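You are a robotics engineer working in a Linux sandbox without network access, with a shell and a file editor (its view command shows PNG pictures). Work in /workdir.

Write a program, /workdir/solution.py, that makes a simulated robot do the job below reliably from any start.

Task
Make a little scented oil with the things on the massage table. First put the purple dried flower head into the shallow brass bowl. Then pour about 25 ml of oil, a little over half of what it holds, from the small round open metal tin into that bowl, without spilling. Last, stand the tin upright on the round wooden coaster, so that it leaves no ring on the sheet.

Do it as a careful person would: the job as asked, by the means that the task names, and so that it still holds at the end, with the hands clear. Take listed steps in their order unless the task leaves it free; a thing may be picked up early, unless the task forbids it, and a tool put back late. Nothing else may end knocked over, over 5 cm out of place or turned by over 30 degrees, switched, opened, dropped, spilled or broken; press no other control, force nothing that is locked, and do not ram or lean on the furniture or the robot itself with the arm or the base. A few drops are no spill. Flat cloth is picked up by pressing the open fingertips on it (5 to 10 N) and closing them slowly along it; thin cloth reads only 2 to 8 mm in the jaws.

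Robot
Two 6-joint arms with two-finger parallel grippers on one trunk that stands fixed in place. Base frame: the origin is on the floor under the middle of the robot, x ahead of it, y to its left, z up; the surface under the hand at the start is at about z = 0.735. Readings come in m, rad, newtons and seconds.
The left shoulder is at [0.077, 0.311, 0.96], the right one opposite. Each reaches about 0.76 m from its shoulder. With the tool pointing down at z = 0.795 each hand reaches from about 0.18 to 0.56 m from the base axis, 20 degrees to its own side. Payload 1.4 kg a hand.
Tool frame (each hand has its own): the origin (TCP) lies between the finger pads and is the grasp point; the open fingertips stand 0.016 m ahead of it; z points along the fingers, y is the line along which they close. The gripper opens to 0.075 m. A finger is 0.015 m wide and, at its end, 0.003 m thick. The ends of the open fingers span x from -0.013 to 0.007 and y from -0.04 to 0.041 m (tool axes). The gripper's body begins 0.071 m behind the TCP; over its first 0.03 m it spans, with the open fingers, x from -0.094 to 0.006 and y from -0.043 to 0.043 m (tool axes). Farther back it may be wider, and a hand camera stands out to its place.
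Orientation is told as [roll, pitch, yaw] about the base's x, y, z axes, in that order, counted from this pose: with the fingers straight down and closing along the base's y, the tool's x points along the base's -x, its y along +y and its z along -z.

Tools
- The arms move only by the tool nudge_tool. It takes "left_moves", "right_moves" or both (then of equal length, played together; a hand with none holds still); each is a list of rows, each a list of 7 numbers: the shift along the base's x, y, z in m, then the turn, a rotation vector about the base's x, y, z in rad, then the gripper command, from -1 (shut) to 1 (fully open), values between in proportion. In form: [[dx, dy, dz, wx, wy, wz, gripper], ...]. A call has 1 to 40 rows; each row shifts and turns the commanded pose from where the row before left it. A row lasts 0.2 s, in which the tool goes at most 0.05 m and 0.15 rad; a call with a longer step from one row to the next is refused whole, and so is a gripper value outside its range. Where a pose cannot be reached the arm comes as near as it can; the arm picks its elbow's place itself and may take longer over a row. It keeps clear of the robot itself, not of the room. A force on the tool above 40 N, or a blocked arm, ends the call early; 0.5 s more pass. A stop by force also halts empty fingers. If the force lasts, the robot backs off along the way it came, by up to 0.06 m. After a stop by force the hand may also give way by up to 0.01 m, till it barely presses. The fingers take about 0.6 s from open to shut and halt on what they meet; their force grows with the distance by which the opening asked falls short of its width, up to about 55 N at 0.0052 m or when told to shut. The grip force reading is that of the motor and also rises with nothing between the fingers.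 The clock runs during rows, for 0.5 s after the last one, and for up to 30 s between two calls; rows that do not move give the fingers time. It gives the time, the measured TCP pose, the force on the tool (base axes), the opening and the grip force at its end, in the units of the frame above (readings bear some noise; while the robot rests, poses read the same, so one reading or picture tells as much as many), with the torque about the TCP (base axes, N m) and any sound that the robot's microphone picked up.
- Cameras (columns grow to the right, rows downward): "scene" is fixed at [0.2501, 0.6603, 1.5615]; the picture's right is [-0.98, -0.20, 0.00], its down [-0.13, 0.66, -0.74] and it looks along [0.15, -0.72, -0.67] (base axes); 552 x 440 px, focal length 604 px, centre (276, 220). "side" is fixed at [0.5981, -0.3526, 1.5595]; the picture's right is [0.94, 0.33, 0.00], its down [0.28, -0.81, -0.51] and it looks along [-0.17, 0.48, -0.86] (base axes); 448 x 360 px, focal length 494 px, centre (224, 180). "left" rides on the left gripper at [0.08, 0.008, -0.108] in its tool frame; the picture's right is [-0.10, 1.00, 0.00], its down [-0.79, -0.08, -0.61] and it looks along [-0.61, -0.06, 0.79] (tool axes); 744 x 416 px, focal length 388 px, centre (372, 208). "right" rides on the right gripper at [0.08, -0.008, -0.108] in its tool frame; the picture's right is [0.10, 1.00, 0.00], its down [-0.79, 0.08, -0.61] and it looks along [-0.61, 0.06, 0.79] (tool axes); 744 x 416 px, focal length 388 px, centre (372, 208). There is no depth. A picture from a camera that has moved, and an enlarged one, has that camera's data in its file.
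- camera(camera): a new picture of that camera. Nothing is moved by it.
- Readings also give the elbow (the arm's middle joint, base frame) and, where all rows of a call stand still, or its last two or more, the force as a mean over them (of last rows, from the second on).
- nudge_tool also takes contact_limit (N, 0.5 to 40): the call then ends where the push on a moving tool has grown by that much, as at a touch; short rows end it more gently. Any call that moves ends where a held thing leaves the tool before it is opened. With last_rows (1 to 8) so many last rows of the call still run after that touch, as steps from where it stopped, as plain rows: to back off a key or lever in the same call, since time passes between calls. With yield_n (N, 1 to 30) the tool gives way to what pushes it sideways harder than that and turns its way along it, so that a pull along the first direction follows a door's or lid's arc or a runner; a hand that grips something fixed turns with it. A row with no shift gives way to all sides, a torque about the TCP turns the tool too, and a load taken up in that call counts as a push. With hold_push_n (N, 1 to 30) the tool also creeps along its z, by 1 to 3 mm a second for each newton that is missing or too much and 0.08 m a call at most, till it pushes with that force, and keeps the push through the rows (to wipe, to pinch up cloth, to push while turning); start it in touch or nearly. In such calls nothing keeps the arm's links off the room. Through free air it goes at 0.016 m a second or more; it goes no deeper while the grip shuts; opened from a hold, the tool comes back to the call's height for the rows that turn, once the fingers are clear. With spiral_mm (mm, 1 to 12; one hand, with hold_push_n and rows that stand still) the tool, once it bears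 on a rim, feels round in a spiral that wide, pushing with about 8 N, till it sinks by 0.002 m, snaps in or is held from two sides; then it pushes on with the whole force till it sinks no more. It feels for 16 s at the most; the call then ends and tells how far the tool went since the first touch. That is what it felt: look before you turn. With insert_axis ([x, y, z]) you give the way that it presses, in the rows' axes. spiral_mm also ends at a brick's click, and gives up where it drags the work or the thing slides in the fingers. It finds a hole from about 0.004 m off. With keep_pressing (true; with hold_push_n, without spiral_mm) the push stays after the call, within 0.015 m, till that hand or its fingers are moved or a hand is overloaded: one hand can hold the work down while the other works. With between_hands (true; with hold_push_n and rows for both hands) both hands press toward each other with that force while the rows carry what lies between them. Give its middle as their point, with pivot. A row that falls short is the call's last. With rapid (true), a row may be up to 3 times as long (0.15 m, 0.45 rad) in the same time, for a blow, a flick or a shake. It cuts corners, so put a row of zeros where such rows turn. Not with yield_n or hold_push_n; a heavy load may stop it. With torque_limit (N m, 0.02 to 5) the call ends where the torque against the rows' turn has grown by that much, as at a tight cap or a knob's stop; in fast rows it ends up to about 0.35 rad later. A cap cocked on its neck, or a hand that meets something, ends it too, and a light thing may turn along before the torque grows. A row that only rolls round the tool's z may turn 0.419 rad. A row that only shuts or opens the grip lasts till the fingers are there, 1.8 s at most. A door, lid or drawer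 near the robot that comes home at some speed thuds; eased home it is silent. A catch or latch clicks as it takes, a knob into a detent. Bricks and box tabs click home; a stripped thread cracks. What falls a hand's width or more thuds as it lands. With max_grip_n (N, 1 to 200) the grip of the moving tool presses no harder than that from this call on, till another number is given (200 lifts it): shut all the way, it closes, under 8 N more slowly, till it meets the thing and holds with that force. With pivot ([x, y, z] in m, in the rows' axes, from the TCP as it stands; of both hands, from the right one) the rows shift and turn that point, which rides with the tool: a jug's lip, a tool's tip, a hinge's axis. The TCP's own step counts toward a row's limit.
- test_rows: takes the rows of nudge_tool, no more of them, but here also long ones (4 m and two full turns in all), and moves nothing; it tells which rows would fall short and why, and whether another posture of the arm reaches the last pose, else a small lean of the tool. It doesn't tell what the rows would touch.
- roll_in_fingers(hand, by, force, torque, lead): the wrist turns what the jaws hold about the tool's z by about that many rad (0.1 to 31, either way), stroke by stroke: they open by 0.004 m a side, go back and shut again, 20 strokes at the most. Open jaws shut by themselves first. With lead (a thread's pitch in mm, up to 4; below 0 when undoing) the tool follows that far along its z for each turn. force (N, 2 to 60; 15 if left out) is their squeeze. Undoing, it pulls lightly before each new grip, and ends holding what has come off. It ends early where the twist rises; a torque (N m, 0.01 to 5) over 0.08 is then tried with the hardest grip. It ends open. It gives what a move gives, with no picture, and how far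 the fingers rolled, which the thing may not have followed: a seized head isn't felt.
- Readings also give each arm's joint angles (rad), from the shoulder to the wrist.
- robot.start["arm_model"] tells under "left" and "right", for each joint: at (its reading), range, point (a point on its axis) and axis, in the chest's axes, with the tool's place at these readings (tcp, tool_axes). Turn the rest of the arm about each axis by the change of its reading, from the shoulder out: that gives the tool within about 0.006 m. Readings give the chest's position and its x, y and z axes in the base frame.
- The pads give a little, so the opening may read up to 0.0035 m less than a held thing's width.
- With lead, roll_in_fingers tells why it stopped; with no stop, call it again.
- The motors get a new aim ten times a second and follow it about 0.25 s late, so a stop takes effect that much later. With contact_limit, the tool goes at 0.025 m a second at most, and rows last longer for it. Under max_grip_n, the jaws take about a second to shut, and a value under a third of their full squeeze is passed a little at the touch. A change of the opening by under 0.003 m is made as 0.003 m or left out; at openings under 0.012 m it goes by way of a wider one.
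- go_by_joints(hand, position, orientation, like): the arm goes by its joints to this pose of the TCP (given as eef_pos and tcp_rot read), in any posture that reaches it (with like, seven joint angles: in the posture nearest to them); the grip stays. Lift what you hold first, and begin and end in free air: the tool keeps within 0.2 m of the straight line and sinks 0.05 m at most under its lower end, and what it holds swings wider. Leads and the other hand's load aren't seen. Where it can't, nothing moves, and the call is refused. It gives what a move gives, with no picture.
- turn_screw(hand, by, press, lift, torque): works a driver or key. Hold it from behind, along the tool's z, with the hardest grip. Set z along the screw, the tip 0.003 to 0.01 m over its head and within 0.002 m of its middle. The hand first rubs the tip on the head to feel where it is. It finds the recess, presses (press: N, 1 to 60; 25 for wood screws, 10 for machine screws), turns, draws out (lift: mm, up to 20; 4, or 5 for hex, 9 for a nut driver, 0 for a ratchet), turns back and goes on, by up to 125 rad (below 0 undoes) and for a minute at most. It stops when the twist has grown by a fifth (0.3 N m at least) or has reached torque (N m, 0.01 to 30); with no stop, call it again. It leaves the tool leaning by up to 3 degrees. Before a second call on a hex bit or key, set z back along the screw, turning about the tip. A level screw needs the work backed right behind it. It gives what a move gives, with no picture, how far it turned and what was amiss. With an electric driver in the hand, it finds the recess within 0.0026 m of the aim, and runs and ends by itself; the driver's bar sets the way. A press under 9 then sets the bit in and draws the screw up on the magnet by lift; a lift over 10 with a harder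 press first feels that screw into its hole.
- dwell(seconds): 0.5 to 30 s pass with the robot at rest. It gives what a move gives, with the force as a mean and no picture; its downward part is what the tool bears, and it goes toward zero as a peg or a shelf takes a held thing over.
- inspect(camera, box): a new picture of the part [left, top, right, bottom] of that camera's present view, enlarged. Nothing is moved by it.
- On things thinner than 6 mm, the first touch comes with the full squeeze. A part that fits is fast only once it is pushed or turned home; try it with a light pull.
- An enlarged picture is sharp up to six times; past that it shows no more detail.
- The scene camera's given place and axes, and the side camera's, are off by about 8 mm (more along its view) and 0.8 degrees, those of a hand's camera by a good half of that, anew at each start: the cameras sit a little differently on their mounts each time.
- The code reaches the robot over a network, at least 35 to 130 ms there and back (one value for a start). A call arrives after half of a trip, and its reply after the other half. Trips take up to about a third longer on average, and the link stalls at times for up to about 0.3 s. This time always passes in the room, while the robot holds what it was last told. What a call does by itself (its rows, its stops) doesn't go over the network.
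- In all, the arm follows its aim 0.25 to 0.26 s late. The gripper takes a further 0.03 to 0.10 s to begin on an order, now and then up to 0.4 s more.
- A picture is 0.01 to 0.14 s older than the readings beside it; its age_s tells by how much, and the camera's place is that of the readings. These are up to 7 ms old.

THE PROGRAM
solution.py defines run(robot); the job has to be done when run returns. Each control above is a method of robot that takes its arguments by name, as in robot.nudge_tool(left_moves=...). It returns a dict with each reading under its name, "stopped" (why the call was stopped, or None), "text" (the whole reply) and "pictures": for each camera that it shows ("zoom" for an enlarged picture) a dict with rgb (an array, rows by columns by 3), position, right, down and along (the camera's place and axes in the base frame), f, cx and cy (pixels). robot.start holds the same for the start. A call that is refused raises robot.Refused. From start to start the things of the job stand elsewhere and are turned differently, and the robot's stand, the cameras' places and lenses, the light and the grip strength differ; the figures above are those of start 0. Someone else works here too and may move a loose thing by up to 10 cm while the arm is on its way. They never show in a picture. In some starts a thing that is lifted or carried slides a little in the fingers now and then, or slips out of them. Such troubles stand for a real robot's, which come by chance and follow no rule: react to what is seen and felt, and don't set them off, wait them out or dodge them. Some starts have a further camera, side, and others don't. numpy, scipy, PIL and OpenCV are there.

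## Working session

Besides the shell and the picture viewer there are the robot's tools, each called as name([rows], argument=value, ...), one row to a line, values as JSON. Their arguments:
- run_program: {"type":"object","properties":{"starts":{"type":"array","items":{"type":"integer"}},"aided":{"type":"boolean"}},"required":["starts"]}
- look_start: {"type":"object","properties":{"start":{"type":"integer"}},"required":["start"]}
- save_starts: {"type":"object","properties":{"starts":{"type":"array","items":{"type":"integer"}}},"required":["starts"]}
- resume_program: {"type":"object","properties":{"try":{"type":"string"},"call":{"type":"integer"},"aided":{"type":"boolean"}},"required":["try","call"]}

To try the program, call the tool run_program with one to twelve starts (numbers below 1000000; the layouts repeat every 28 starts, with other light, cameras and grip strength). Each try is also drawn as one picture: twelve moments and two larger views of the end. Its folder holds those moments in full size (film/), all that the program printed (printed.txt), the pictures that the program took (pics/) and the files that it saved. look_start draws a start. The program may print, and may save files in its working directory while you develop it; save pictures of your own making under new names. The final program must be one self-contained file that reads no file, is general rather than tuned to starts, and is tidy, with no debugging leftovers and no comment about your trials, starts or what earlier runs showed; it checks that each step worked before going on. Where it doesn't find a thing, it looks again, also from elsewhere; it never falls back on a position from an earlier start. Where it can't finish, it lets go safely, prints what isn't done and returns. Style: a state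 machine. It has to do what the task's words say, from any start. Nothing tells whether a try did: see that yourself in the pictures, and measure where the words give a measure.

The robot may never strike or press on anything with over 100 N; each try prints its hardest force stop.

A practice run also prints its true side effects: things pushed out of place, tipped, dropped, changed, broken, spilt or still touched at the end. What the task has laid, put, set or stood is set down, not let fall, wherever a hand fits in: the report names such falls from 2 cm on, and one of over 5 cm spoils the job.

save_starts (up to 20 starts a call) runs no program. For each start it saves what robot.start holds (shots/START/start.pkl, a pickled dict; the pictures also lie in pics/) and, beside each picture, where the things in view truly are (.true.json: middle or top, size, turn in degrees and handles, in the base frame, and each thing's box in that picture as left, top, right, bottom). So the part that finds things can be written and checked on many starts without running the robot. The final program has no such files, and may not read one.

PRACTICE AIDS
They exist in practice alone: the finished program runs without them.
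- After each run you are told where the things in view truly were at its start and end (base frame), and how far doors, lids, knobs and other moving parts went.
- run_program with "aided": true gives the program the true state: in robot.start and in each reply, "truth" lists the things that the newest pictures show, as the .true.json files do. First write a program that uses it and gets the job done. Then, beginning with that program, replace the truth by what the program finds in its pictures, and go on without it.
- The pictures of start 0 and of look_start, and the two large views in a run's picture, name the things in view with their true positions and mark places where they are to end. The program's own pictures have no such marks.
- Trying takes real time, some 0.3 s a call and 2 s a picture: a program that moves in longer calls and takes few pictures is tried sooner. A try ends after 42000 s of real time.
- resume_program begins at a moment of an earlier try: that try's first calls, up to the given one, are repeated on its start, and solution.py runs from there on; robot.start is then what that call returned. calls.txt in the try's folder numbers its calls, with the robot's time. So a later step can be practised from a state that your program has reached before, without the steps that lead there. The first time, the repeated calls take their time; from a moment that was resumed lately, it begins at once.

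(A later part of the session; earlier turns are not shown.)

```bash
cd /workdir && cat src/e_plan.py && cat dev.py
```

```text
# ---------------------------------------------------------------- choosing poses

ASIDES = np.linspace(-1.7, 1.7, 23)
FLOWER_OPENING = 0.048
LIP_HEIGHT = SHAPES["bowl"].height + 0.038
REGRIP_COST, NO_WAY_COST = 20.0, 100.0

# A way to work at a thing: its cost, the tool's axes, and the TCP as seen from the thing.
Reach = namedtuple("Reach", "cost axes offset")
# A way to pour: its cost, the hand's heading, and the heading toward which the tin tips.
Pour = namedtuple("Pour", "cost yaw toward")


def grasp_offset(axes, kind):
    """The TCP, from a thing's middle, that sets the pads on its axis with the tips just clear."""
    height = {"flower": 0.010, "tin": 0.016}[kind]
    tcp_height = 0.003 - (axes[..., 2, :] @ finger_points(0, 1).T).min(axis=-1, keepdims=True)
    across = -(0.002 + 0.004 * axes[..., 2, :1] * (kind == "flower")) * axes[..., 0]
    pad = across + axes[..., 2] * (height - tcp_height - across[..., 2:]) / axes[..., 2, 2:]
    return (height - SHAPES[kind].middle) * UP - pad


def pad_overlap(hold):
    """How far down the held tin's wall the pads reach."""
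    return min((0.016 - hold.middle[2]) / -hold.axis[2],
               (0.007 - hold.middle[0]) / max(-hold.axis[0], 0.1))


def level_axes(hold, yaw):
    """Tool axes with this heading that keep the held tin upright."""
    axes = tool_axes(yaw, np.arctan2(-hold.axis[0], -hold.axis[2]))
    return aligning(apply(axes, hold.axis), UP) @ axes


def pouring_pose(hold, lip, yaw, toward, tilt):
    """The tool's pose with the tin tipped about its lip."""
    outward = level_vector(toward)
    tipping = turn(tilt * np.cross(UP, outward))
    axes = tipping @ level_axes(hold, yaw)
    return lip - TIN_OUTER * apply(tipping, outward) - apply(axes, hold.middle), axes


def standing_pose(hold, foot, yaw, tilt):
    """The tool's pose with the tin on the point foot, tipped back on its heel for more reach."""
    heel = np.asarray(tilt)[..., None]
    back = TIN_OUTER + TIN_HEIGHT * np.sin(heel) - 0.005 * (heel > 0)
    lip = foot + TIN_HEIGHT * np.cos(heel) * UP - back * level_vector(yaw)
    return pouring_pose(hold, lip, yaw, yaw + np.pi, heel)


class Planner:
    """Picks for one arm the headings and leans that are well in reach and clear of everything."""

    def __init__(self, world, hand):
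        self.world, self.linkage = world, world.linkages[hand]

    def clearance(self, tcp, axes, opening=FULL_OPENING, target=None):
        """The least gap between the hand and the stand, the sheet or a thing other than target."""
        model = np.vstack(hand_parts(opening))
        points = tcp[..., None, :] + model @ np.swapaxes(axes, -1, -2)
        heights = points[..., 2] - self.world.sheet_z
        gaps = [np.maximum(points[..., 0] - STAND_FRONT, points[..., 2] - STAND_TOP) - 0.008,
                level_distance(points, self.linkage.base) - 0.075,
                np.where(model[:, 2] < -0.03, heights, 1)]
        for kind in filter(self.world.knows, NEEDED):
            beside = level_distance(points, self.world.place(kind)) - SHAPES[kind].radius
            over = heights - SHAPES[kind].height
            if kind != target:
                gaps.append(np.maximum(beside, over))
            elif kind == "bowl":
                gaps.append(np.maximum(np.abs(beside + 0.004) - 0.004, over))
        return np.min(gaps, axis=(0, -1))

    def cost(self, tcp, axes, opening=FULL_OPENING, target=None):
        margin, gap = self.linkage.margin(tcp, axes), self.clearance(tcp, axes, opening, target)
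        cost = 2 * np.exp(-np.abs(margin) / 0.1) + 4 * np.exp(-np.abs(gap) / 0.008)
        return np.where((margin > 0.03) & (gap > 0.003), cost, np.inf)

    def _best_reach(self, kind, asides, axes, offsets, opening, extra=0.0):
        tcp = self.world.place(kind) + offsets
        way_down = [tcp + share * (self.world.aloft(tcp) - tcp) for share in (0, 0.4, 1)]
        costs = np.max([self.cost(point, axes, opening, kind) for point in way_down], axis=0)
        costs += 0.3 * asides ** 2 + extra
        for side in (-1, 1):
            finger = tcp + side * (opening / 2 + 0.005) * axes[..., 1]
            costs += 3 * np.exp(-(self.world.stone_distance(finger) / 0.035) ** 2)
        best = costs.argmin()
        return Reach(costs[best], axes[best], offsets[best])

    def _yaws(self, kind, asides=ASIDES):
        return self.linkage.azimuth(self.world.place(kind)) + asides

    def grasp(self, kind, tilt):
        """The best grasp, with the cost of the steps after it; tilt is that of the pouring."""
        if kind == "flower":
            options = [(self.flower_grasp(), None)]
        else:
            options = map(self._tin_grasp, np.linspace(-0.24, 0.92, 30))
        return min((grasp._replace(cost=grasp.cost + self.later_cost(hold, tilt))
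                    if np.isfinite(grasp.cost) else grasp for grasp, hold in options),
                   key=lambda grasp: grasp.cost)

    def later_cost(self, hold, tilt):
        """The cost of the steps left for the flower, or for the tin in this hold."""
        if hold is None:
            return min(self.flower_release().cost, NO_WAY_COST)
        pouring = min(self.pours(hold, tilt)[0].cost, NO_WAY_COST) if tilt else 0.0
        return pouring + min(self.tin_release(hold, "coaster").cost, NO_WAY_COST)

    def flower_grasp(self):
        asides, leans = grid(ASIDES, np.linspace(-0.3, 0.9, 17))
        axes = tool_axes(self._yaws("flower", asides), leans)
        return self._best_reach("flower", asides, axes, grasp_offset(axes, "flower"),
                                FLOWER_OPENING, 2 * (leans - 0.1) ** 2)

    def flower_release(self):
        asides, leans, shifts, gaps = grid(ASIDES[1::2], np.linspace(0, 1, 11), (0, 0.012, 0.024),
                                           (0.005, 0.014, 0.03))
        yaws = self._yaws("bowl", asides)
        axes = tool_axes(yaws, leans)
        heights = gaps + BOWL_FLOOR + SHAPES["flower"].middle - SHAPES["bowl"].middle
        offsets = shifts[:, None] * level_vector(yaws) + heights[:, None] * UP - 0.01 * axes[..., 2]
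        return self._best_reach("bowl", asides, axes, offsets, FLOWER_OPENING,
                                2 * (leans - 0.2) ** 2 + 80 * shifts + (gaps / 0.007) ** 2)

    def _tin_grasp(self, lean):
        axes = tool_axes(self._yaws("tin"), lean)
        grasp = self._best_reach("tin", ASIDES, axes, grasp_offset(axes, "tin"), FULL_OPENING,
                                 6 * (lean - 0.25) ** 2)
        return grasp, Rim((TIN_HEIGHT / 2 * UP - grasp.offset) @ grasp.axes, UP @ grasp.axes)

    def tin_release(self, hold, kind):
        """The best way to stand the tin on the coaster, or at the place given to the tin itself.

        At the end of the arm's reach the tin comes down on its heel, or short of the middle.
        """
        best, toward = None, level_vector(self._yaws(kind, 0.0))
        asides, tilts = grid(ASIDES, (0, 0.08, 0.16, 0.24, 0.32))
        for short in (0, 0.006, 0.012, 0.018) if kind == "coaster" else (0,):
            price = (short / 0.003) ** 2
            if best and best.cost < price:
                break
            foot = SHAPES[kind].middle * (-UP if kind == "tin" else UP) - short * toward
            offsets, axes = standing_pose(hold, foot, self._yaws(kind, asides), tilts)
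            reach = self._best_reach(kind, asides, axes, offsets, FULL_OPENING, 50 * tilts + price)
            best = best if best and best.cost <= reach.cost else reach
        return best

    def lip(self):
        return self.world.place("bowl") + (LIP_HEIGHT - SHAPES["bowl"].middle) * UP

    def pours(self, hold, tilt):
        """The ways to pour between the fingers, the best one first."""
        asides, backward, skews = grid(ASIDES, (0, 1), (-0.6, -0.3, 0, 0.3, 0.6))
        yaws = self._yaws("bowl", asides)
        towards = yaws + np.pi * backward + skews
        costs = np.max([self.cost(*pouring_pose(hold, self.lip(), yaws, towards, share * tilt))
                        for share in (0, 0.55, 1.05)], axis=0)
        costs += 0.3 * asides ** 2 + 0.3 * backward + 2 * skews ** 2
        return sorted(map(Pour, costs, yaws, towards))

    def pour_from(self, origin, hold, tilt):
        """The best way to pour, if possible one that the hand gets to straight from this pose."""
        ways = self.pours(hold, tilt)
        for way in ways:
            goal = pouring_pose(hold, self.lip(), way.yaw, way.toward, 0)
            if np.isfinite(way.cost) and self.way_is_free(origin, goal):
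                return way
        return ways[0]

    def way_is_free(self, origin, goal):
        ends = [(self.world.aloft(tcp), axes) for tcp, axes in (origin, goal)]
        return np.isfinite(self.cost(*self.linkage.swing(*ends, np.linspace(0.1, 0.9, 12)))).all()

    def detour(self, origin, goal):
        """The pose halfway between two others, moved to the easiest distance from the shoulder."""
        (tcp,), (axes,) = self.linkage.swing(origin, goal, [0.5])
        tcps = tcp + np.outer(np.linspace(-0.12, 0.12, 9), level_vector(self.linkage.azimuth(tcp)))
        costs = self.cost(tcps, axes)
        return (tcps[costs.argmin()] if np.isfinite(costs).any() else tcp), axes

    def viewpoints(self, kind):
        """Easy poses, over everything on the sheet, that turn the hand's camera toward a thing."""
        place = self.world.place(kind)
        asides, leans, backs, sides, heights = grid(
            np.linspace(-1.2, 1.2, 7), (0, 0.25, 0.5), (0.02, 0.08, 0.14, 0.2), (-0.07, 0, 0.07),
            (0.005, 0.06))
        axes = tool_axes(self._yaws(kind, asides), leans)
        tcp = (self.world.aloft(place) - backs[:, None] * level_vector(heading(axes))
               + sides[:, None] * axes[..., 1] + heights[:, None] * UP)
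        easy = (self.cost(tcp, axes) < 0.7) & (np.abs(tcp[:, 1]) < max(0.42, abs(place[1])))
        return tcp[easy], axes[easy]




# ======== DEV
import pickle,time,traceback
NAMES={'dried flower head':'flower','singing bowl':'bowl','empty balm tin':'tin','wooden coaster':'coaster','howlite stone':'stone'}
class Spy:
    def __init__(s,r): s.r=r;s.start=r.start;s.Refused=r.Refused;s.T={};s.t=0;s.n=0;s.note(r.start)
    def note(s,x): s.T.update({NAMES[t['name']]:t for t in x.get('truth',[]) if t['name'] in NAMES});s.t=x.get('time',s.t)
    def __getattr__(s,n):
        def f(**k):
            s.n+=1;x=getattr(s.r,n)(**k);s.note(x)
            odd={k:v for k,v in x.items() if k not in s.start and 'mean force' not in k and 'allow a turn' not in k and k!='taken' and 'times;' not in k}
            if odd or x.get('stopped'): P('   ODD',odd,x.get('stopped'))
            return x
        return f
def run(robot):
    global P
    np.set_printoptions(precision=1,suppress=True,linewidth=250)
    R=Spy(robot);out=open('dev.txt','w');P=lambda *a:print(f'{R.n:3} {R.t:5.0f}',*a,file=out,flush=True);X=lambda k:np.array(R.T[k]['centre'])
    def wrap(cls,name,after=None,before=None):
        f=getattr(cls,name);f=getattr(f,'orig',f)
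        def g(self,*a,**k):
            if before: before(self,*a)
            try: r=f(self,*a,**k)
            except Setback as e:
                if before: P('SETBACK',name,e)
                raise
            if after: after(self,r,*a)
            return r
        g.__name__=name;g.orig=f;setattr(cls,name,g)
    for n in 'take_stock pick_flower put_flower check_flower pick_tin pour stand_tin check_tin set_aside withdraw'.split(): wrap(Job,n,before=lambda s,n=n:P('==',n))
    def looked(e,v,*a):
        W=e.world;s=' '.join(f"{k[0] if k not in v.seen else k[0].upper()}{((W.place(k)-X(k))*1e3 if k in R.T else W.place(k)*1e3)[:2]}" for k in NEEDED if W.knows(k))
        P('look',v.camera,s,f'z{(W.sheet_z-.735)*1e3:.1f}',(e.arms[v.camera].pose()[0]*1e3).round() if v.camera in HANDS else '',np.array(e.oil_readings[-1:]) if 'tin' in v.seen else '','MISSING %s'%v.missing if v.missing else '')
    wrap(Eyes,'look',looked)
    def held(e,ml,v,*a):
        arm=e.arms[v.camera];p,A=arm.pose();h=arm.hold;c=p+A@(h.middle-.013*h.axis)
        P('   hold',h.middle*1e3,np.degrees([np.arctan2(-h.axis[0],-h.axis[2]),h.axis[1]]),'tilt',round(np.degrees(angle_between(A@h.axis,UP)),1),'ml',len(e.oil_readings),np.array(e.oil_readings[-1:]),'ov',round(pad_overlap(h)*1e3),(R.T['tin']['tilt'],(c-X('tin'))*1e3) if R.T else '',arm.opening,arm.readings[arm.hand+'_grip_force'])
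    wrap(Eyes,'held_tin',held)
    wrap(Arm,'squeeze',lambda a,r,f:P('   squeeze',f,a.opening,a.readings[a.hand+'_grip_force']))
    wrap(Arm,'grip_force',lambda a,r:P('   pinch',a.opening,round(r,2)))
    wrap(Planner,'detour',lambda p,r,*a:P('   DETOUR',r[0]*1e3))
    wrap(Arm,'touch_down',lambda a,r,g:P('   down',a.pose()[0]*1e3,a.aim()[0]*1e3,a.readings[a.hand+'_contact_force']))
    wrap(Arm,'follow',lambda a,r,t,f:len(t)==1 and P('   res',round(a.pose()[0][2]*1e3,1),round(a.aim()[0][2]*1e3,1),a.push))
    wrap(Planner,'pour_from',lambda p,r,*a:P('   way',r and np.array([r.cost,r.yaw-p.linkage.azimuth(p.lip()),r.toward-r.yaw])))
    if 'PREPARE' in globals(): PREPARE(R)
    job=Job(R)
    try:
        EXPERIMENT(job,R) if 'EXPERIMENT' in globals() else job.run()
    except Exception: P(traceback.format_exc());print(traceback.format_exc()[-600:])
    W=job.world
    for h in HANDS: P(h,'feet',W.state[W.feet[h]]*1e3,'off',W.state[W.offsets[h]]*1e3,'mount',W.state[W.mounts[h]]*1e3)
    P('ml',job.first_ml,job.tin_ml,np.degrees(job.last_tilt),np.degrees(job.extra_tilt))
```

```bash
cd /workdir && cat src/a_geom.py src/b_vision.py src/c_tin.py
```

```text
"""Scented oil: flower head into the brass bowl, 25 ml of oil after it, tin onto the coaster.

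The arms' readings are a few degrees off, more than an open tin forgives, so every picture
also refines a model of those errors, and all poses below are true poses in the base frame.
"""
import copy
from collections import namedtuple
from contextlib import suppress
from itertools import combinations

import cv2
import numpy as np
from scipy.spatial.transform import Rotation

POUR_ML = 25.0
SHEET_Z = 0.735
TRAVEL_HEIGHT = 0.1
ROW_SECONDS = 0.2
FULL_OPENING = 0.075
HANDS = ("left", "right")
UP = np.array([0.0, 0.0, 1.0])

TIN_OUTER, TIN_INNER, TIN_FOOT = 0.02983, 0.02685, 0.029
TIN_HEIGHT, TIN_DEPTH = 0.026, 0.0235
MENISCUS = 0.0015
MOST_TILT = np.radians(70)
BOWL_FLOOR = 0.004
FLOWER_STIFFNESS = 1350.0
STAND_FRONT, STAND_TOP = 0.165, 0.865

# A round thing: its extent, the height of its reference point over the sheet, the outline of
# its coloured part as (radius, height) about that point, and how uncertain that outline is.
Shape = namedtuple("Shape", "radius height middle outline roughness")
SHAPES = {
    "flower": Shape(0.013, 0.020, 0.010,
                    ((.005, -.0102), (.010, -.0075), (.0126, -.003),
                     (.0126, .003), (.010, .0075), (.005, .0102)), 0.0008),
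    "bowl": Shape(0.060, 0.052, 0.026,
                  ((.036, -.026), (.050, -.020), (.0562, -.010),
                   (.0594, .004), (.0592, .016), (.0565, .026)), 0.0006),
    "coaster": Shape(0.031, 0.018, 0.009, ((.0306, -.008), (.0306, .0088)), 0.0005),
    "tin": Shape(0.030, TIN_HEIGHT, TIN_HEIGHT / 2, ((.025, .011),), 0.003),
    "stone": Shape(0.021, 0.022, 0.011, ((.010, -.008), (.017, .0), (.010, .010)), 0.003),
}
NEEDED = ("tin", "bowl", "coaster", "flower")


# ---------------------------------------------------------------- geometry

FINGERS_DOWN = np.diag([-1.0, 1.0, -1.0])


def unit(v):
    return v / np.linalg.norm(v, axis=-1, keepdims=True)


def turn(vector):
    """Rotation matrices for rotation vectors."""
    vector = np.asarray(vector, float)
    return Rotation.from_rotvec(vector.reshape(-1, 3)).as_matrix().reshape(vector.shape + (3,))


def turn_about(axis, angle):
    return turn(np.multiply.outer(angle, np.eye(3)[axis]))


def turn_vector(matrix):
    return Rotation.from_matrix(matrix).as_rotvec()


def apply(matrix, vector):
    return (matrix @ np.asarray(vector, float)[..., None])[..., 0]


def angle_between(a, b):
    return np.arctan2(np.linalg.norm(np.cross(a, b), axis=-1), np.sum(a * b, axis=-1))


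def aligning(a, b):
    """The least rotation that takes the unit vector a to b."""
    return turn(np.cross(a, b) / np.sinc(angle_between(a, b) / np.pi)[..., None])


def level_distance(a, b):
    return np.linalg.norm((a - b)[..., :2], axis=-1)


def level_vector(yaw):
    return np.stack([np.cos(yaw), np.sin(yaw), np.zeros_like(yaw)], axis=-1)


def tool_axes(yaw, lean):
    """Jaws level, fingers leaning out of the vertical toward the heading yaw."""
    return turn_about(2, yaw) @ turn_about(1, -np.asarray(lean)) @ FINGERS_DOWN


def heading(axes):
    return np.arctan2(-axes[..., 0, 1], axes[..., 1, 1])


def grid(*values):
    return [g.ravel() for g in np.meshgrid(*values, indexing="ij")]


class Linkage:
    """Closed-form kinematics of one arm; angles count as on the right arm."""

    AXES = ((2, 1), (1, 1), (1, 1), (1, 1), (0, -1), (2, -1))
    ZERO = np.array([0, 0, np.pi / 2, np.pi / 2, np.pi / 2, 0])
    LINKS = np.array([[.02, 0, 0], [0, 0, .264], [.245, 0, .06], [0, 0, -.074], [0, 0, 0],
                      [-.044, 0, -.1663]])
    STRETCHED = np.arctan2(.06, .245)
    LEAST_BEND = 0.28
    LOW = np.array([-2.58, -1.53, STRETCHED + 0.2, -1.53, 0.04, -2.05])
    HIGH = np.array([2.58, 2.05, 3.05, 1.52, 3.10, 2.05])
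    MASSES = np.array([0, 1.0, 0.9, 0.45, 0, 1.1])

    def __init__(self, hand, start):
        self.mirror = 1 if hand == "right" else -1
        foot = start["arm_model"][hand]["point"][0]
        self.base = np.array(start["chest position"]) + [foot[0], foot[1], 0]

    def mirrored(self, q):
        """Angles as this arm reads them turned into those used here, or the other way round."""
        signs = np.array([self.mirror, 1, 1, 1, self.mirror, self.mirror])
        return self.ZERO + signs * (q - self.ZERO)

    def azimuth(self, point):
        return np.arctan2(point[..., 1] - self.base[1], point[..., 0] - self.base[0])

    def forward(self, q):
        """TCP, tool axes, and the point and axis of every joint."""
        point, frame, points, axes = self.base, np.eye(3), [], []
        for (axis, sign), angle, link in zip(self.AXES, q - self.ZERO, self.LINKS):
            points.append(point)
            axes.append(sign * frame[:, axis])
            frame = frame @ turn_about(axis, sign * angle)
            point = point + frame @ link
        return point, frame @ FINGERS_DOWN, np.array(points), np.array(axes)

    def inverse(self, tcp, axes):
        """Joint angles for tool poses; the arm falls short rather than stretch out fully."""
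        frame = axes @ FINGERS_DOWN
        wrist = tcp - apply(frame, self.LINKS[5])
        yaw = self.azimuth(wrist)
        back = turn_about(2, -yaw)
        m, w = back @ frame, apply(back, wrist - self.base) - self.LINKS[0]
        pitch = np.arctan2(m[..., 0, 2], m[..., 2, 2])
        w = w - apply(turn_about(1, pitch), self.LINKS[3])
        upper, fore = np.linalg.norm(self.LINKS[1:3], axis=1)
        cosine = (np.sum(w * w, axis=-1) - upper ** 2 - fore ** 2) / (2 * upper * fore)
        bend = np.arccos(np.clip(cosine, -1, np.cos(self.LEAST_BEND)))
        shoulder = (np.arctan2(w[..., 0], w[..., 2])
                    - np.arctan2(fore * np.sin(bend), upper + fore * np.cos(bend)))
        elbow = bend + self.STRETCHED
        return np.stack([yaw, shoulder, elbow, pitch - shoulder - elbow + np.pi,
                         np.pi / 2 + np.arcsin(np.clip(m[..., 1, 2], -1, 1)),
                         -np.arctan2(m[..., 1, 0], m[..., 1, 1])], axis=-1)

    def margin(self, tcp, axes):
        """How far the nearest joint is from its end, in rad; zero or less is out of reach."""
        q = self.inverse(tcp, axes)
        return np.minimum(np.minimum(q - self.LOW, self.HIGH - q).min(axis=-1),
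                          q[..., 2] - self.STRETCHED - self.LEAST_BEND)

    def swing(self, origin, goal, shares):
        """Poses on a swing round the shoulder; a tilt that both ends share is kept throughout."""
        def polar(tcp, axes):
            azimuth, yaw = self.azimuth(tcp), heading(axes)
            aside = (yaw - azimuth + np.pi) % (2 * np.pi) - np.pi
            radius = level_distance(tcp, self.base)
            return np.array([radius, azimuth, tcp[2], azimuth + aside]), turn_about(2, -yaw) @ axes

        (first, tilt), (last, last_tilt) = polar(*origin), polar(*goal)
        radius, azimuth, z, yaw = (first + np.outer(shares, last - first)).T
        tcp = self.base + radius[:, None] * level_vector(azimuth)
        tcp[:, 2] = z
        tipping = turn(np.outer(shares, turn_vector(last_tilt @ tilt.T)))
        return tcp, turn_about(2, yaw) @ tipping @ tilt

    def gravity_torque(self, q):
        tcp, _, points, axes = self.forward(q)
        centres = (points + np.vstack([points[1:], tcp])) / 2
        moments = [self.MASSES[j:] @ (centres[j:] - points[j]) for j in range(6)]
        return np.sum(np.cross(moments, -9.81 * UP) * axes, axis=1)


def finger_points(opening, side):
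    """Points on the edges of one wedge-shaped finger, in the tool frame."""
    s, back, outer = grid(np.linspace(0, 1, 7), (0, 1), (0, 1))
    return np.stack([0.007 - back * (0.012 + 0.03 * s + 0.04 * s ** 3),
                     side * (opening / 2 + outer * (0.003 + 0.03 * s)),
                     0.016 - 0.08 * s], axis=1)


def hand_parts(opening):
    """The convex parts of a hand as point sets in the tool frame."""
    boxes = [((-.094, -.044, .006), (-.05, 0, .05), (-.064, -.1)),
             ((-.11, -.015), (-.035, .035), (-.1, -.24)),
             ((.0, .025, .05, .075), (-.012, .012), (-.112, -.128)),
             ((.075, .099), (-.02, 0, .02), (-.106, -.126))]
    return ([finger_points(opening, side) for side in (-1, 1)]
            + [np.stack(grid(*box), axis=1) for box in boxes])


# ---------------------------------------------------------------- pictures

CLOSE_VIEW = 0.3

Blob = namedtuple("Blob", "hull place fullness")


class View:
    """One picture. place and axes are the best estimate of where its camera truly was."""

    def __init__(self, camera, picture, joints=None):
        self.camera, self.joints = camera, joints
        self.f = picture["f"]
        self.centre = np.array([picture["cx"], picture["cy"]]) - 0.5
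        self.size = np.array(picture["rgb"].shape[1::-1])
        u, _, v = np.linalg.svd(np.stack([picture[k] for k in ("right", "down", "along")], 1))
        self.place = self.read_place = np.array(picture["position"], float)
        self.axes = self.read_axes = u @ v
        self.hidden = np.zeros(picture["rgb"].shape[:2], np.uint8)
        self.slope, self.seen, self.missing = None, set(), set()
        self.colour = self._against_sheet(picture["rgb"])

    def _against_sheet(self, rgb):
        """Log redness, yellowness and lightness, each counted from those of the sheet."""
        r, g, b = cv2.split(np.log(cv2.GaussianBlur(rgb.astype(np.float32), (0, 0), 0.8) + 4))
        colour = cv2.merge([r - g, g - b, g])
        pixels = np.stack(grid(np.arange(0, self.size[0], 4), np.arange(0, self.size[1], 4)), 1)
        samples = colour[pixels[:, 1], pixels[:, 0]]
        pale = (np.abs(samples[:, :2] - 0.06) < 0.17).all(axis=1)
        near = np.linalg.norm((self.on_plane(pixels, SHEET_Z)[:, :2] - [.5, 0]) / [.35, .7], axis=1)
        for chosen in (pale & (near < 1) & (samples[:, 2] > 4.3), pale):
            if chosen.sum() > 200:
                samples = samples[chosen]
                break
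        lit = samples[:, 2] > np.percentile(samples[:, 2], 90) - 0.45
        return colour - np.median(samples[lit], axis=0)

    def pixel(self, local):
        return self.centre + self.f * local[..., :2] / np.maximum(local[..., 2:], 1e-3)

    def local(self, points):
        return (points - self.place) @ self.axes

    def project(self, points):
        return self.pixel(self.local(points))

    def on_plane(self, pixels, z):
        flat = (pixels - self.centre) / self.f
        rays = np.concatenate([flat, np.ones_like(flat[..., :1])], axis=-1) @ self.axes.T
        return self.place + rays * (z - self.place[2]) / np.minimum(rays[..., 2:], -1e-3)

    def shows(self, pixels, border=2):
        """Whether pixels lie in the picture and are not covered by the robot."""
        inside = ((pixels >= border) & (pixels < self.size - 1 - border)).all(axis=-1)
        return inside & (sample(self.hidden, pixels) == 0)

    def hide(self, points):
        local = self.local(points)
        local = local[local[:, 2] > 0.02]
        if len(local) > 2:
            cv2.fillConvexPoly(self.hidden, cv2.convexHull(self.pixel(local).astype(np.int32)), 1)


def sample(image, pixels):
    """Image values at pixels given in an array of any shape."""
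    flat = pixels.reshape(-1, 2).astype(np.float32)
    rows = np.resize(flat, (len(flat) // 1024 + 1, 1024, 2))
    values = cv2.remap(image, rows, None, cv2.INTER_LINEAR, borderMode=cv2.BORDER_REPLICATE)
    return values.reshape((-1,) + image.shape[2:])[:len(flat)].reshape(
        pixels.shape[:-1] + image.shape[2:])


def coloured_like(kind, colour):
    red, yellow, light = np.moveaxis(colour, -1, 0)
    if kind == "flower":
        return (red - yellow > 0.2) & (yellow < -0.04) & (red > 0.04)
    if kind == "coaster":
        return (red - 0.45 * yellow > 0.045) & (red + yellow > 0.17) & (red - yellow < 0.13)
    if kind == "bowl":
        return (yellow > 0.13) & (red - 0.45 * yellow < 0.02)
    if kind == "tin":
        return (yellow - red > 0.16) & (red - 0.45 * yellow < -0.04)
    if kind == "stone":
        return (red + 0.06 * light < -0.035) & (light > -0.2) & (yellow < 0.02)
    return (np.abs(red) < 0.12) & (np.abs(yellow) < 0.12) & (light > -0.7)


def outline_points(kind):
    around = level_vector(np.linspace(0, 2 * np.pi, 24, endpoint=False))
    return np.vstack([radius * around + height * UP for radius, height in SHAPES[kind].outline])


def hull_area(pixels):
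    return cv2.contourArea(cv2.convexHull(pixels.astype(np.float32)))


def colour_mask(view, kind):
    mask = coloured_like(kind, view.colour).astype(np.uint8)
    return cv2.morphologyEx(mask, cv2.MORPH_OPEN, np.ones((3, 3), np.uint8))


def patches(view, kind):
    """Convex outlines of the compact patches that have the thing's colour."""
    contours, _ = cv2.findContours(colour_mask(view, kind), cv2.RETR_LIST, cv2.CHAIN_APPROX_SIMPLE)
    return [cv2.convexHull(c)[:, 0].astype(float) for c in contours
            if -cv2.contourArea(c, oriented=True) > max(20, 0.6 * hull_area(c))]


def find_blobs(view, kind, z):
    """Patches with the thing's colour and size that lie on the sheet, the best one first."""
    shape, model, blobs = SHAPES[kind], outline_points(kind), []
    rise = model[:, 2].mean()
    for hull in patches(view, kind):
        place = view.on_plane((hull.min(axis=0) + hull.max(axis=0)) / 2, z + rise) - rise * UP
        if not (0.12 < place[0] < 0.9 and abs(place[1]) < 0.75):
            continue
        expected = view.project(place + model)
        fullness = hull_area(hull) / max(hull_area(expected), 1)
        length = np.max(np.ptp(hull, axis=0) / np.ptp(expected, axis=0))
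        around = view.project(place + model * (shape.radius + 0.02) / model[:, 0].max())
        around = cv2.convexHull(around.astype(np.float32))[:, 0]
        around = around[view.shows(around)]
        if (0.35 < fullness < 1.6 and length < 1.45 and len(around) > 7
                and coloured_like("sheet", sample(view.colour, around)).mean() > 0.5):
            blobs.append(Blob(hull, place, fullness))
    return sorted(blobs, key=lambda blob: abs(np.log(blob.fullness)))


def patch_about(view, kind, place):
    """The convex outline of all that has the thing's colour about the place where it should be."""
    model = outline_points(kind)
    local = view.local(place + model + 0.012 * unit(model))
    if local[:, 2].min() < 0.02:
        return None
    region = np.zeros_like(view.hidden)
    cv2.fillConvexPoly(region, cv2.convexHull(view.pixel(local).astype(np.int32)), 1)
    pixels = cv2.findNonZero(colour_mask(view, kind) & region)
    return None if pixels is None or len(pixels) < 30 else cv2.convexHull(pixels)[:, 0].astype(float)


def is_missing(view, kind, place):
    """Whether bare sheet shows over much of the place where a thing should be."""
    outline = view.project(place + outline_points(kind))
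    far = view.camera in HANDS and np.linalg.norm(place - view.place) > CLOSE_VIEW
    if far or hull_area(outline) < 0.15 * np.ptp(outline, axis=0).max() ** 2:
        return False
    middle = outline.mean(axis=0)
    inside, around = [sample(view.colour, pixels)[view.shows(pixels)] for pixels in
                      middle + np.multiply.outer([(0.4, 0.6, 0.8), (1.5, 1.8, 2.1)], outline - middle)]
    if min(len(inside), len(around)) < 0.6 * len(outline):
        return False
    light = inside[:, 2] > np.median(around[:, 2]) - 0.3
    return np.mean(light & coloured_like("sheet", inside) & ~coloured_like(kind, inside)) > 0.5


def fit_outline(view, kind, hull, guess):
    """A thing's middle in camera axes, with its covariance, from the free tangents of its patch."""
    directions = level_vector(np.linspace(0, 2 * np.pi, 48, endpoint=False))[:, :2]
    reach = directions @ hull.T
    touch = hull[reach.argmax(axis=1)]
    behind = sample(view.colour, touch + 4 * directions)
    free = coloured_like("sheet", behind) & view.shows(touch + directions)
    if free.sum() < 18:
        return None
    offsets = (reach.max(axis=1) + 0.3 - directions @ view.centre) / view.f
    normals = unit(np.column_stack([directions, -offsets]))[free]
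    support = (normals @ (outline_points(kind) @ view.axes).T).max(axis=1)
    start = view.local(guess)
    noise = np.hypot(SHAPES[kind].roughness, 0.7 * start[2] / view.f)
    design = np.column_stack([normals, np.ones(len(normals))]) / noise
    misses = -(normals @ start + support) / noise
    prior = np.diag(1 / np.array([0.1, 0.1, 0.1, noise]) ** 2)
    weights = np.ones(len(normals))
    for scale in (8, 4, 2, 1.5, 1.5, 1.5):
        covariance = np.linalg.inv(design.T * (weights / 6) @ design + prior)
        step = covariance @ design.T @ (weights / 6 * misses)
        weights = 1 / (1 + ((misses - design @ step) / scale) ** 2) ** 2
    if (weights > 0.3).sum() < max(16, 0.65 * len(weights)):
        return None
    return start + step[:3], covariance[:3, :3]


def find_fingertips(lightest, expected):
    """Pixels of the two open fingertips in the lightest of several pictures of a hand camera."""
    tips = []
    for column, row in expected.astype(int):
        left, top = column - 70, row - 70
        part = cv2.resize(np.exp(lightest[top:top + 140, left:left + 140]), None, fx=4, fy=4,
                          interpolation=cv2.INTER_CUBIC)
        dark = part < (np.percentile(part, 2) + np.percentile(part, 60)) / 2
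        count, labels, stats, _ = cv2.connectedComponentsWithStats(dark.astype(np.uint8))
        rooted = [i for i in range(1, count) if stats[i, 1] > 0 and (labels[-1] == i).any()]
        if not rooted:
            return None
        finger = max(rooted, key=lambda i: stats[i, 4])
        end = stats[finger, 1]
        across = np.nonzero(labels[end:end + 16] == finger)[1].mean() + 0.5
        tips.append([left + across / 4 - 0.5, top + end / 4 - 0.5])
    span = np.diff(tips, axis=0)[0] - np.diff(expected, axis=0)[0]
    return np.array(tips) if abs(span[0]) < 60 and abs(span[1]) < 10 else None


# ---------------------------------------------------------------- the tin and its oil

# The middle and the axis of the tin's rim, in the axes of a camera or of the tool that holds it.
Rim = namedtuple("Rim", "middle axis")


def oil_kept(tilt):
    """The most oil, in ml, that the tin keeps at a tilt."""
    x = TIN_INNER * np.linspace(-1, 1, 400)
    depth = np.maximum(TIN_DEPTH - (TIN_INNER - x) * np.tan(tilt), 0)
    return 2e6 * np.sum(depth * np.sqrt(TIN_INNER ** 2 - x ** 2)) * (x[1] - x[0])


def tilt_keeping(ml):
    tilts = np.linspace(MOST_TILT, 0, 120)
    return np.interp(ml, [oil_kept(tilt) for tilt in tilts], tilts)


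def tin_points(rim):
    ring = TIN_OUTER * level_vector(np.linspace(0, 2 * np.pi, 20)) @ aligning(-UP, rim.axis).T
    return rim.middle + np.vstack([ring, ring - TIN_HEIGHT * rim.axis])


def rim_directions(middle, axis, angles):
    """Unit vectors in the plane of the rim; angle 0 points away from the camera."""
    away = unit(middle - (middle @ axis) * axis)
    return np.outer(np.cos(angles), away) + np.outer(np.sin(angles), np.cross(axis, away))


def tin_edges(middle, axis):
    """Points on the tin's visible edges about the rim's middle, their outward directions in the
    picture, and which of them are on the rim's inner edge, where the inside is the darker."""
    around = rim_directions(middle, axis, (np.arange(60) + 0.5) * np.pi / 30)
    near = around[around @ middle < -TIN_OUTER - 0.01]
    inner, outer = (around, around) if unit(middle) @ axis < -0.06 else (around[:0], near)
    grazing = np.arccos(-TIN_OUTER / max(np.linalg.norm(np.cross(middle, axis)), TIN_OUTER))
    flanks = rim_directions(middle, axis, np.tile([grazing, -grazing], 8))
    points = np.vstack([TIN_INNER * inner, TIN_OUTER * outer, TIN_FOOT * near - TIN_HEIGHT * axis,
                        TIN_OUTER * flanks - np.outer(np.linspace(0.003, 0.02, 16), axis)])
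    tangents = np.vstack([np.cross(axis, np.vstack([inner, outer, near])), np.tile(axis, (16, 1))])
    normals = np.cross(middle + points, tangents)
    return points, unit(normals[:, :2]), np.arange(len(points)) < len(inner)


class RimFinder:
    """Fits the tin's edges to one picture, starting from a guess of its rim in camera axes."""

    def __init__(self, view, guess):
        self.view, self.guess = view, guess
        self.millimetre = 0.001 * view.f / guess.middle[2]
        self.blur = max(0.8, 0.22 * self.millimetre)
        light = cv2.GaussianBlur(view.colour[..., 2], (0, 0), self.blur)
        self.slopes = cv2.merge([cv2.Sobel(light, cv2.CV_32F, *order, scale=self.blur / 8)
                                 for order in ((1, 0), (0, 1))])

    def find(self, reach, tips=(0.0,)):
        """The rim within reach of the guess and about one of these angles off it, or None."""
        middle, axis = self.guess
        along, distance = unit(middle), np.linalg.norm(middle)
        across = unit(np.cross(along, axis))
        aside = np.arange(-reach, reach, max(0.0009, distance / self.view.f))
        shifts = np.stack(grid(aside, aside, distance * np.linspace(-0.06, 0.06, 5)), axis=1)
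        middles = middle + shifts @ [across, np.cross(along, across), along]
        fits = [self._refine(*self._best_of(middles, turn(tip * across) @ axis)) for tip in tips]
        _, support, rim = max(fits, key=lambda fit: fit[0])
        return rim if support > 0.4 else None

    def _strength(self, pixels, normals, inner):
        slope = np.sum(sample(self.slopes, pixels) * normals, axis=-1) * self.view.shows(pixels)
        return np.where(inner, np.maximum(slope, -0.3 * slope), 0.7 * np.abs(slope))

    def _scores(self, middles, axis):
        points, normals, inner = tin_edges(self.guess.middle, axis)
        edge = self._strength(self.view.pixel(middles[..., None, :] + points), normals, inner)
        return np.mean(edge / (edge + 0.03), axis=-1)

    def _best_of(self, middles, axis):
        return Rim(middles[self._scores(middles, axis).argmax()], axis)

    def _refine(self, middle, axis):
        """The fit's score, the share of the rim's inner edge that was found, and the rim."""
        prior = np.diag(np.repeat([0.03, 0.1], 3) ** -2.0) * (2 * self.blur) ** 2
        for reach in np.array([1.5, 1.5, 1.2, 1.0, 0.8, 0.8, 0.6, 0.6]) * max(self.millimetre, 2):
            points, normals, inner = tin_edges(middle, axis)
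            local, steps = middle + points, np.linspace(-reach, reach, 41)
            pixels = self.view.pixel(local) + steps[:, None, None] * normals
            edge = self._strength(pixels, normals, inner)
            misses, peaks = steps[edge.argmax(axis=0)], edge.max(axis=0)
            weights = peaks ** 2 / (peaks ** 2 + 0.015 ** 2) * (1 - (misses / reach) ** 2) ** 2
            depth = -np.sum(normals * local[:, :2], axis=1) / local[:, 2]
            along = np.column_stack([normals, depth]) * self.view.f / local[:, 2:]
            design = np.hstack([along, np.cross(points, along)])
            drift = np.append(np.zeros(3), np.cross(axis, self.guess.axis))
            step = np.linalg.solve(design.T * weights @ design + prior,
                                   design.T @ (weights * misses) + prior @ drift)
            middle, axis = middle + step[:3], turn(step[3:]) @ axis
        support = weights[inner].mean() if inner.any() else weights.mean()
        return self._scores(middle, axis), support, Rim(middle, axis)


def gauge_oil(view, rim, up):
    """The oil in the tin in ml, by where it meets the far wall; None if that is not seen."""
    depths, width = np.arange(0.0005, TIN_DEPTH + 0.001, 0.0001), 12
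    around = TIN_INNER * rim_directions(rim.middle, rim.axis, np.linspace(-0.8, 0.8, 60))
    sunk = depths[:, None] + around @ up / (rim.axis @ up)
    wall = rim.middle + around - sunk[..., None] * rim.axis
    entry = wall * (rim.middle @ rim.axis) / (wall @ rim.axis)[..., None]
    seen = ((np.linalg.norm(entry - rim.middle, axis=-1) < TIN_INNER - 0.0004) & (sunk > 0.0005)
            & view.shows(view.pixel(wall)))
    seen = seen[width:] & seen[:-width]
    oily = sample(view.colour, view.pixel(wall)) @ [-1.5, 1.0, -0.3]
    steps = np.sum(seen * (oily[width:] - oily[:-width]), axis=1) / np.maximum(seen.sum(1), 20)
    height = TIN_DEPTH - MENISCUS - depths[steps.argmax() + width // 2]
    return 1e6 * np.pi * TIN_INNER ** 2 * height if steps.max() > 0.12 else None
```

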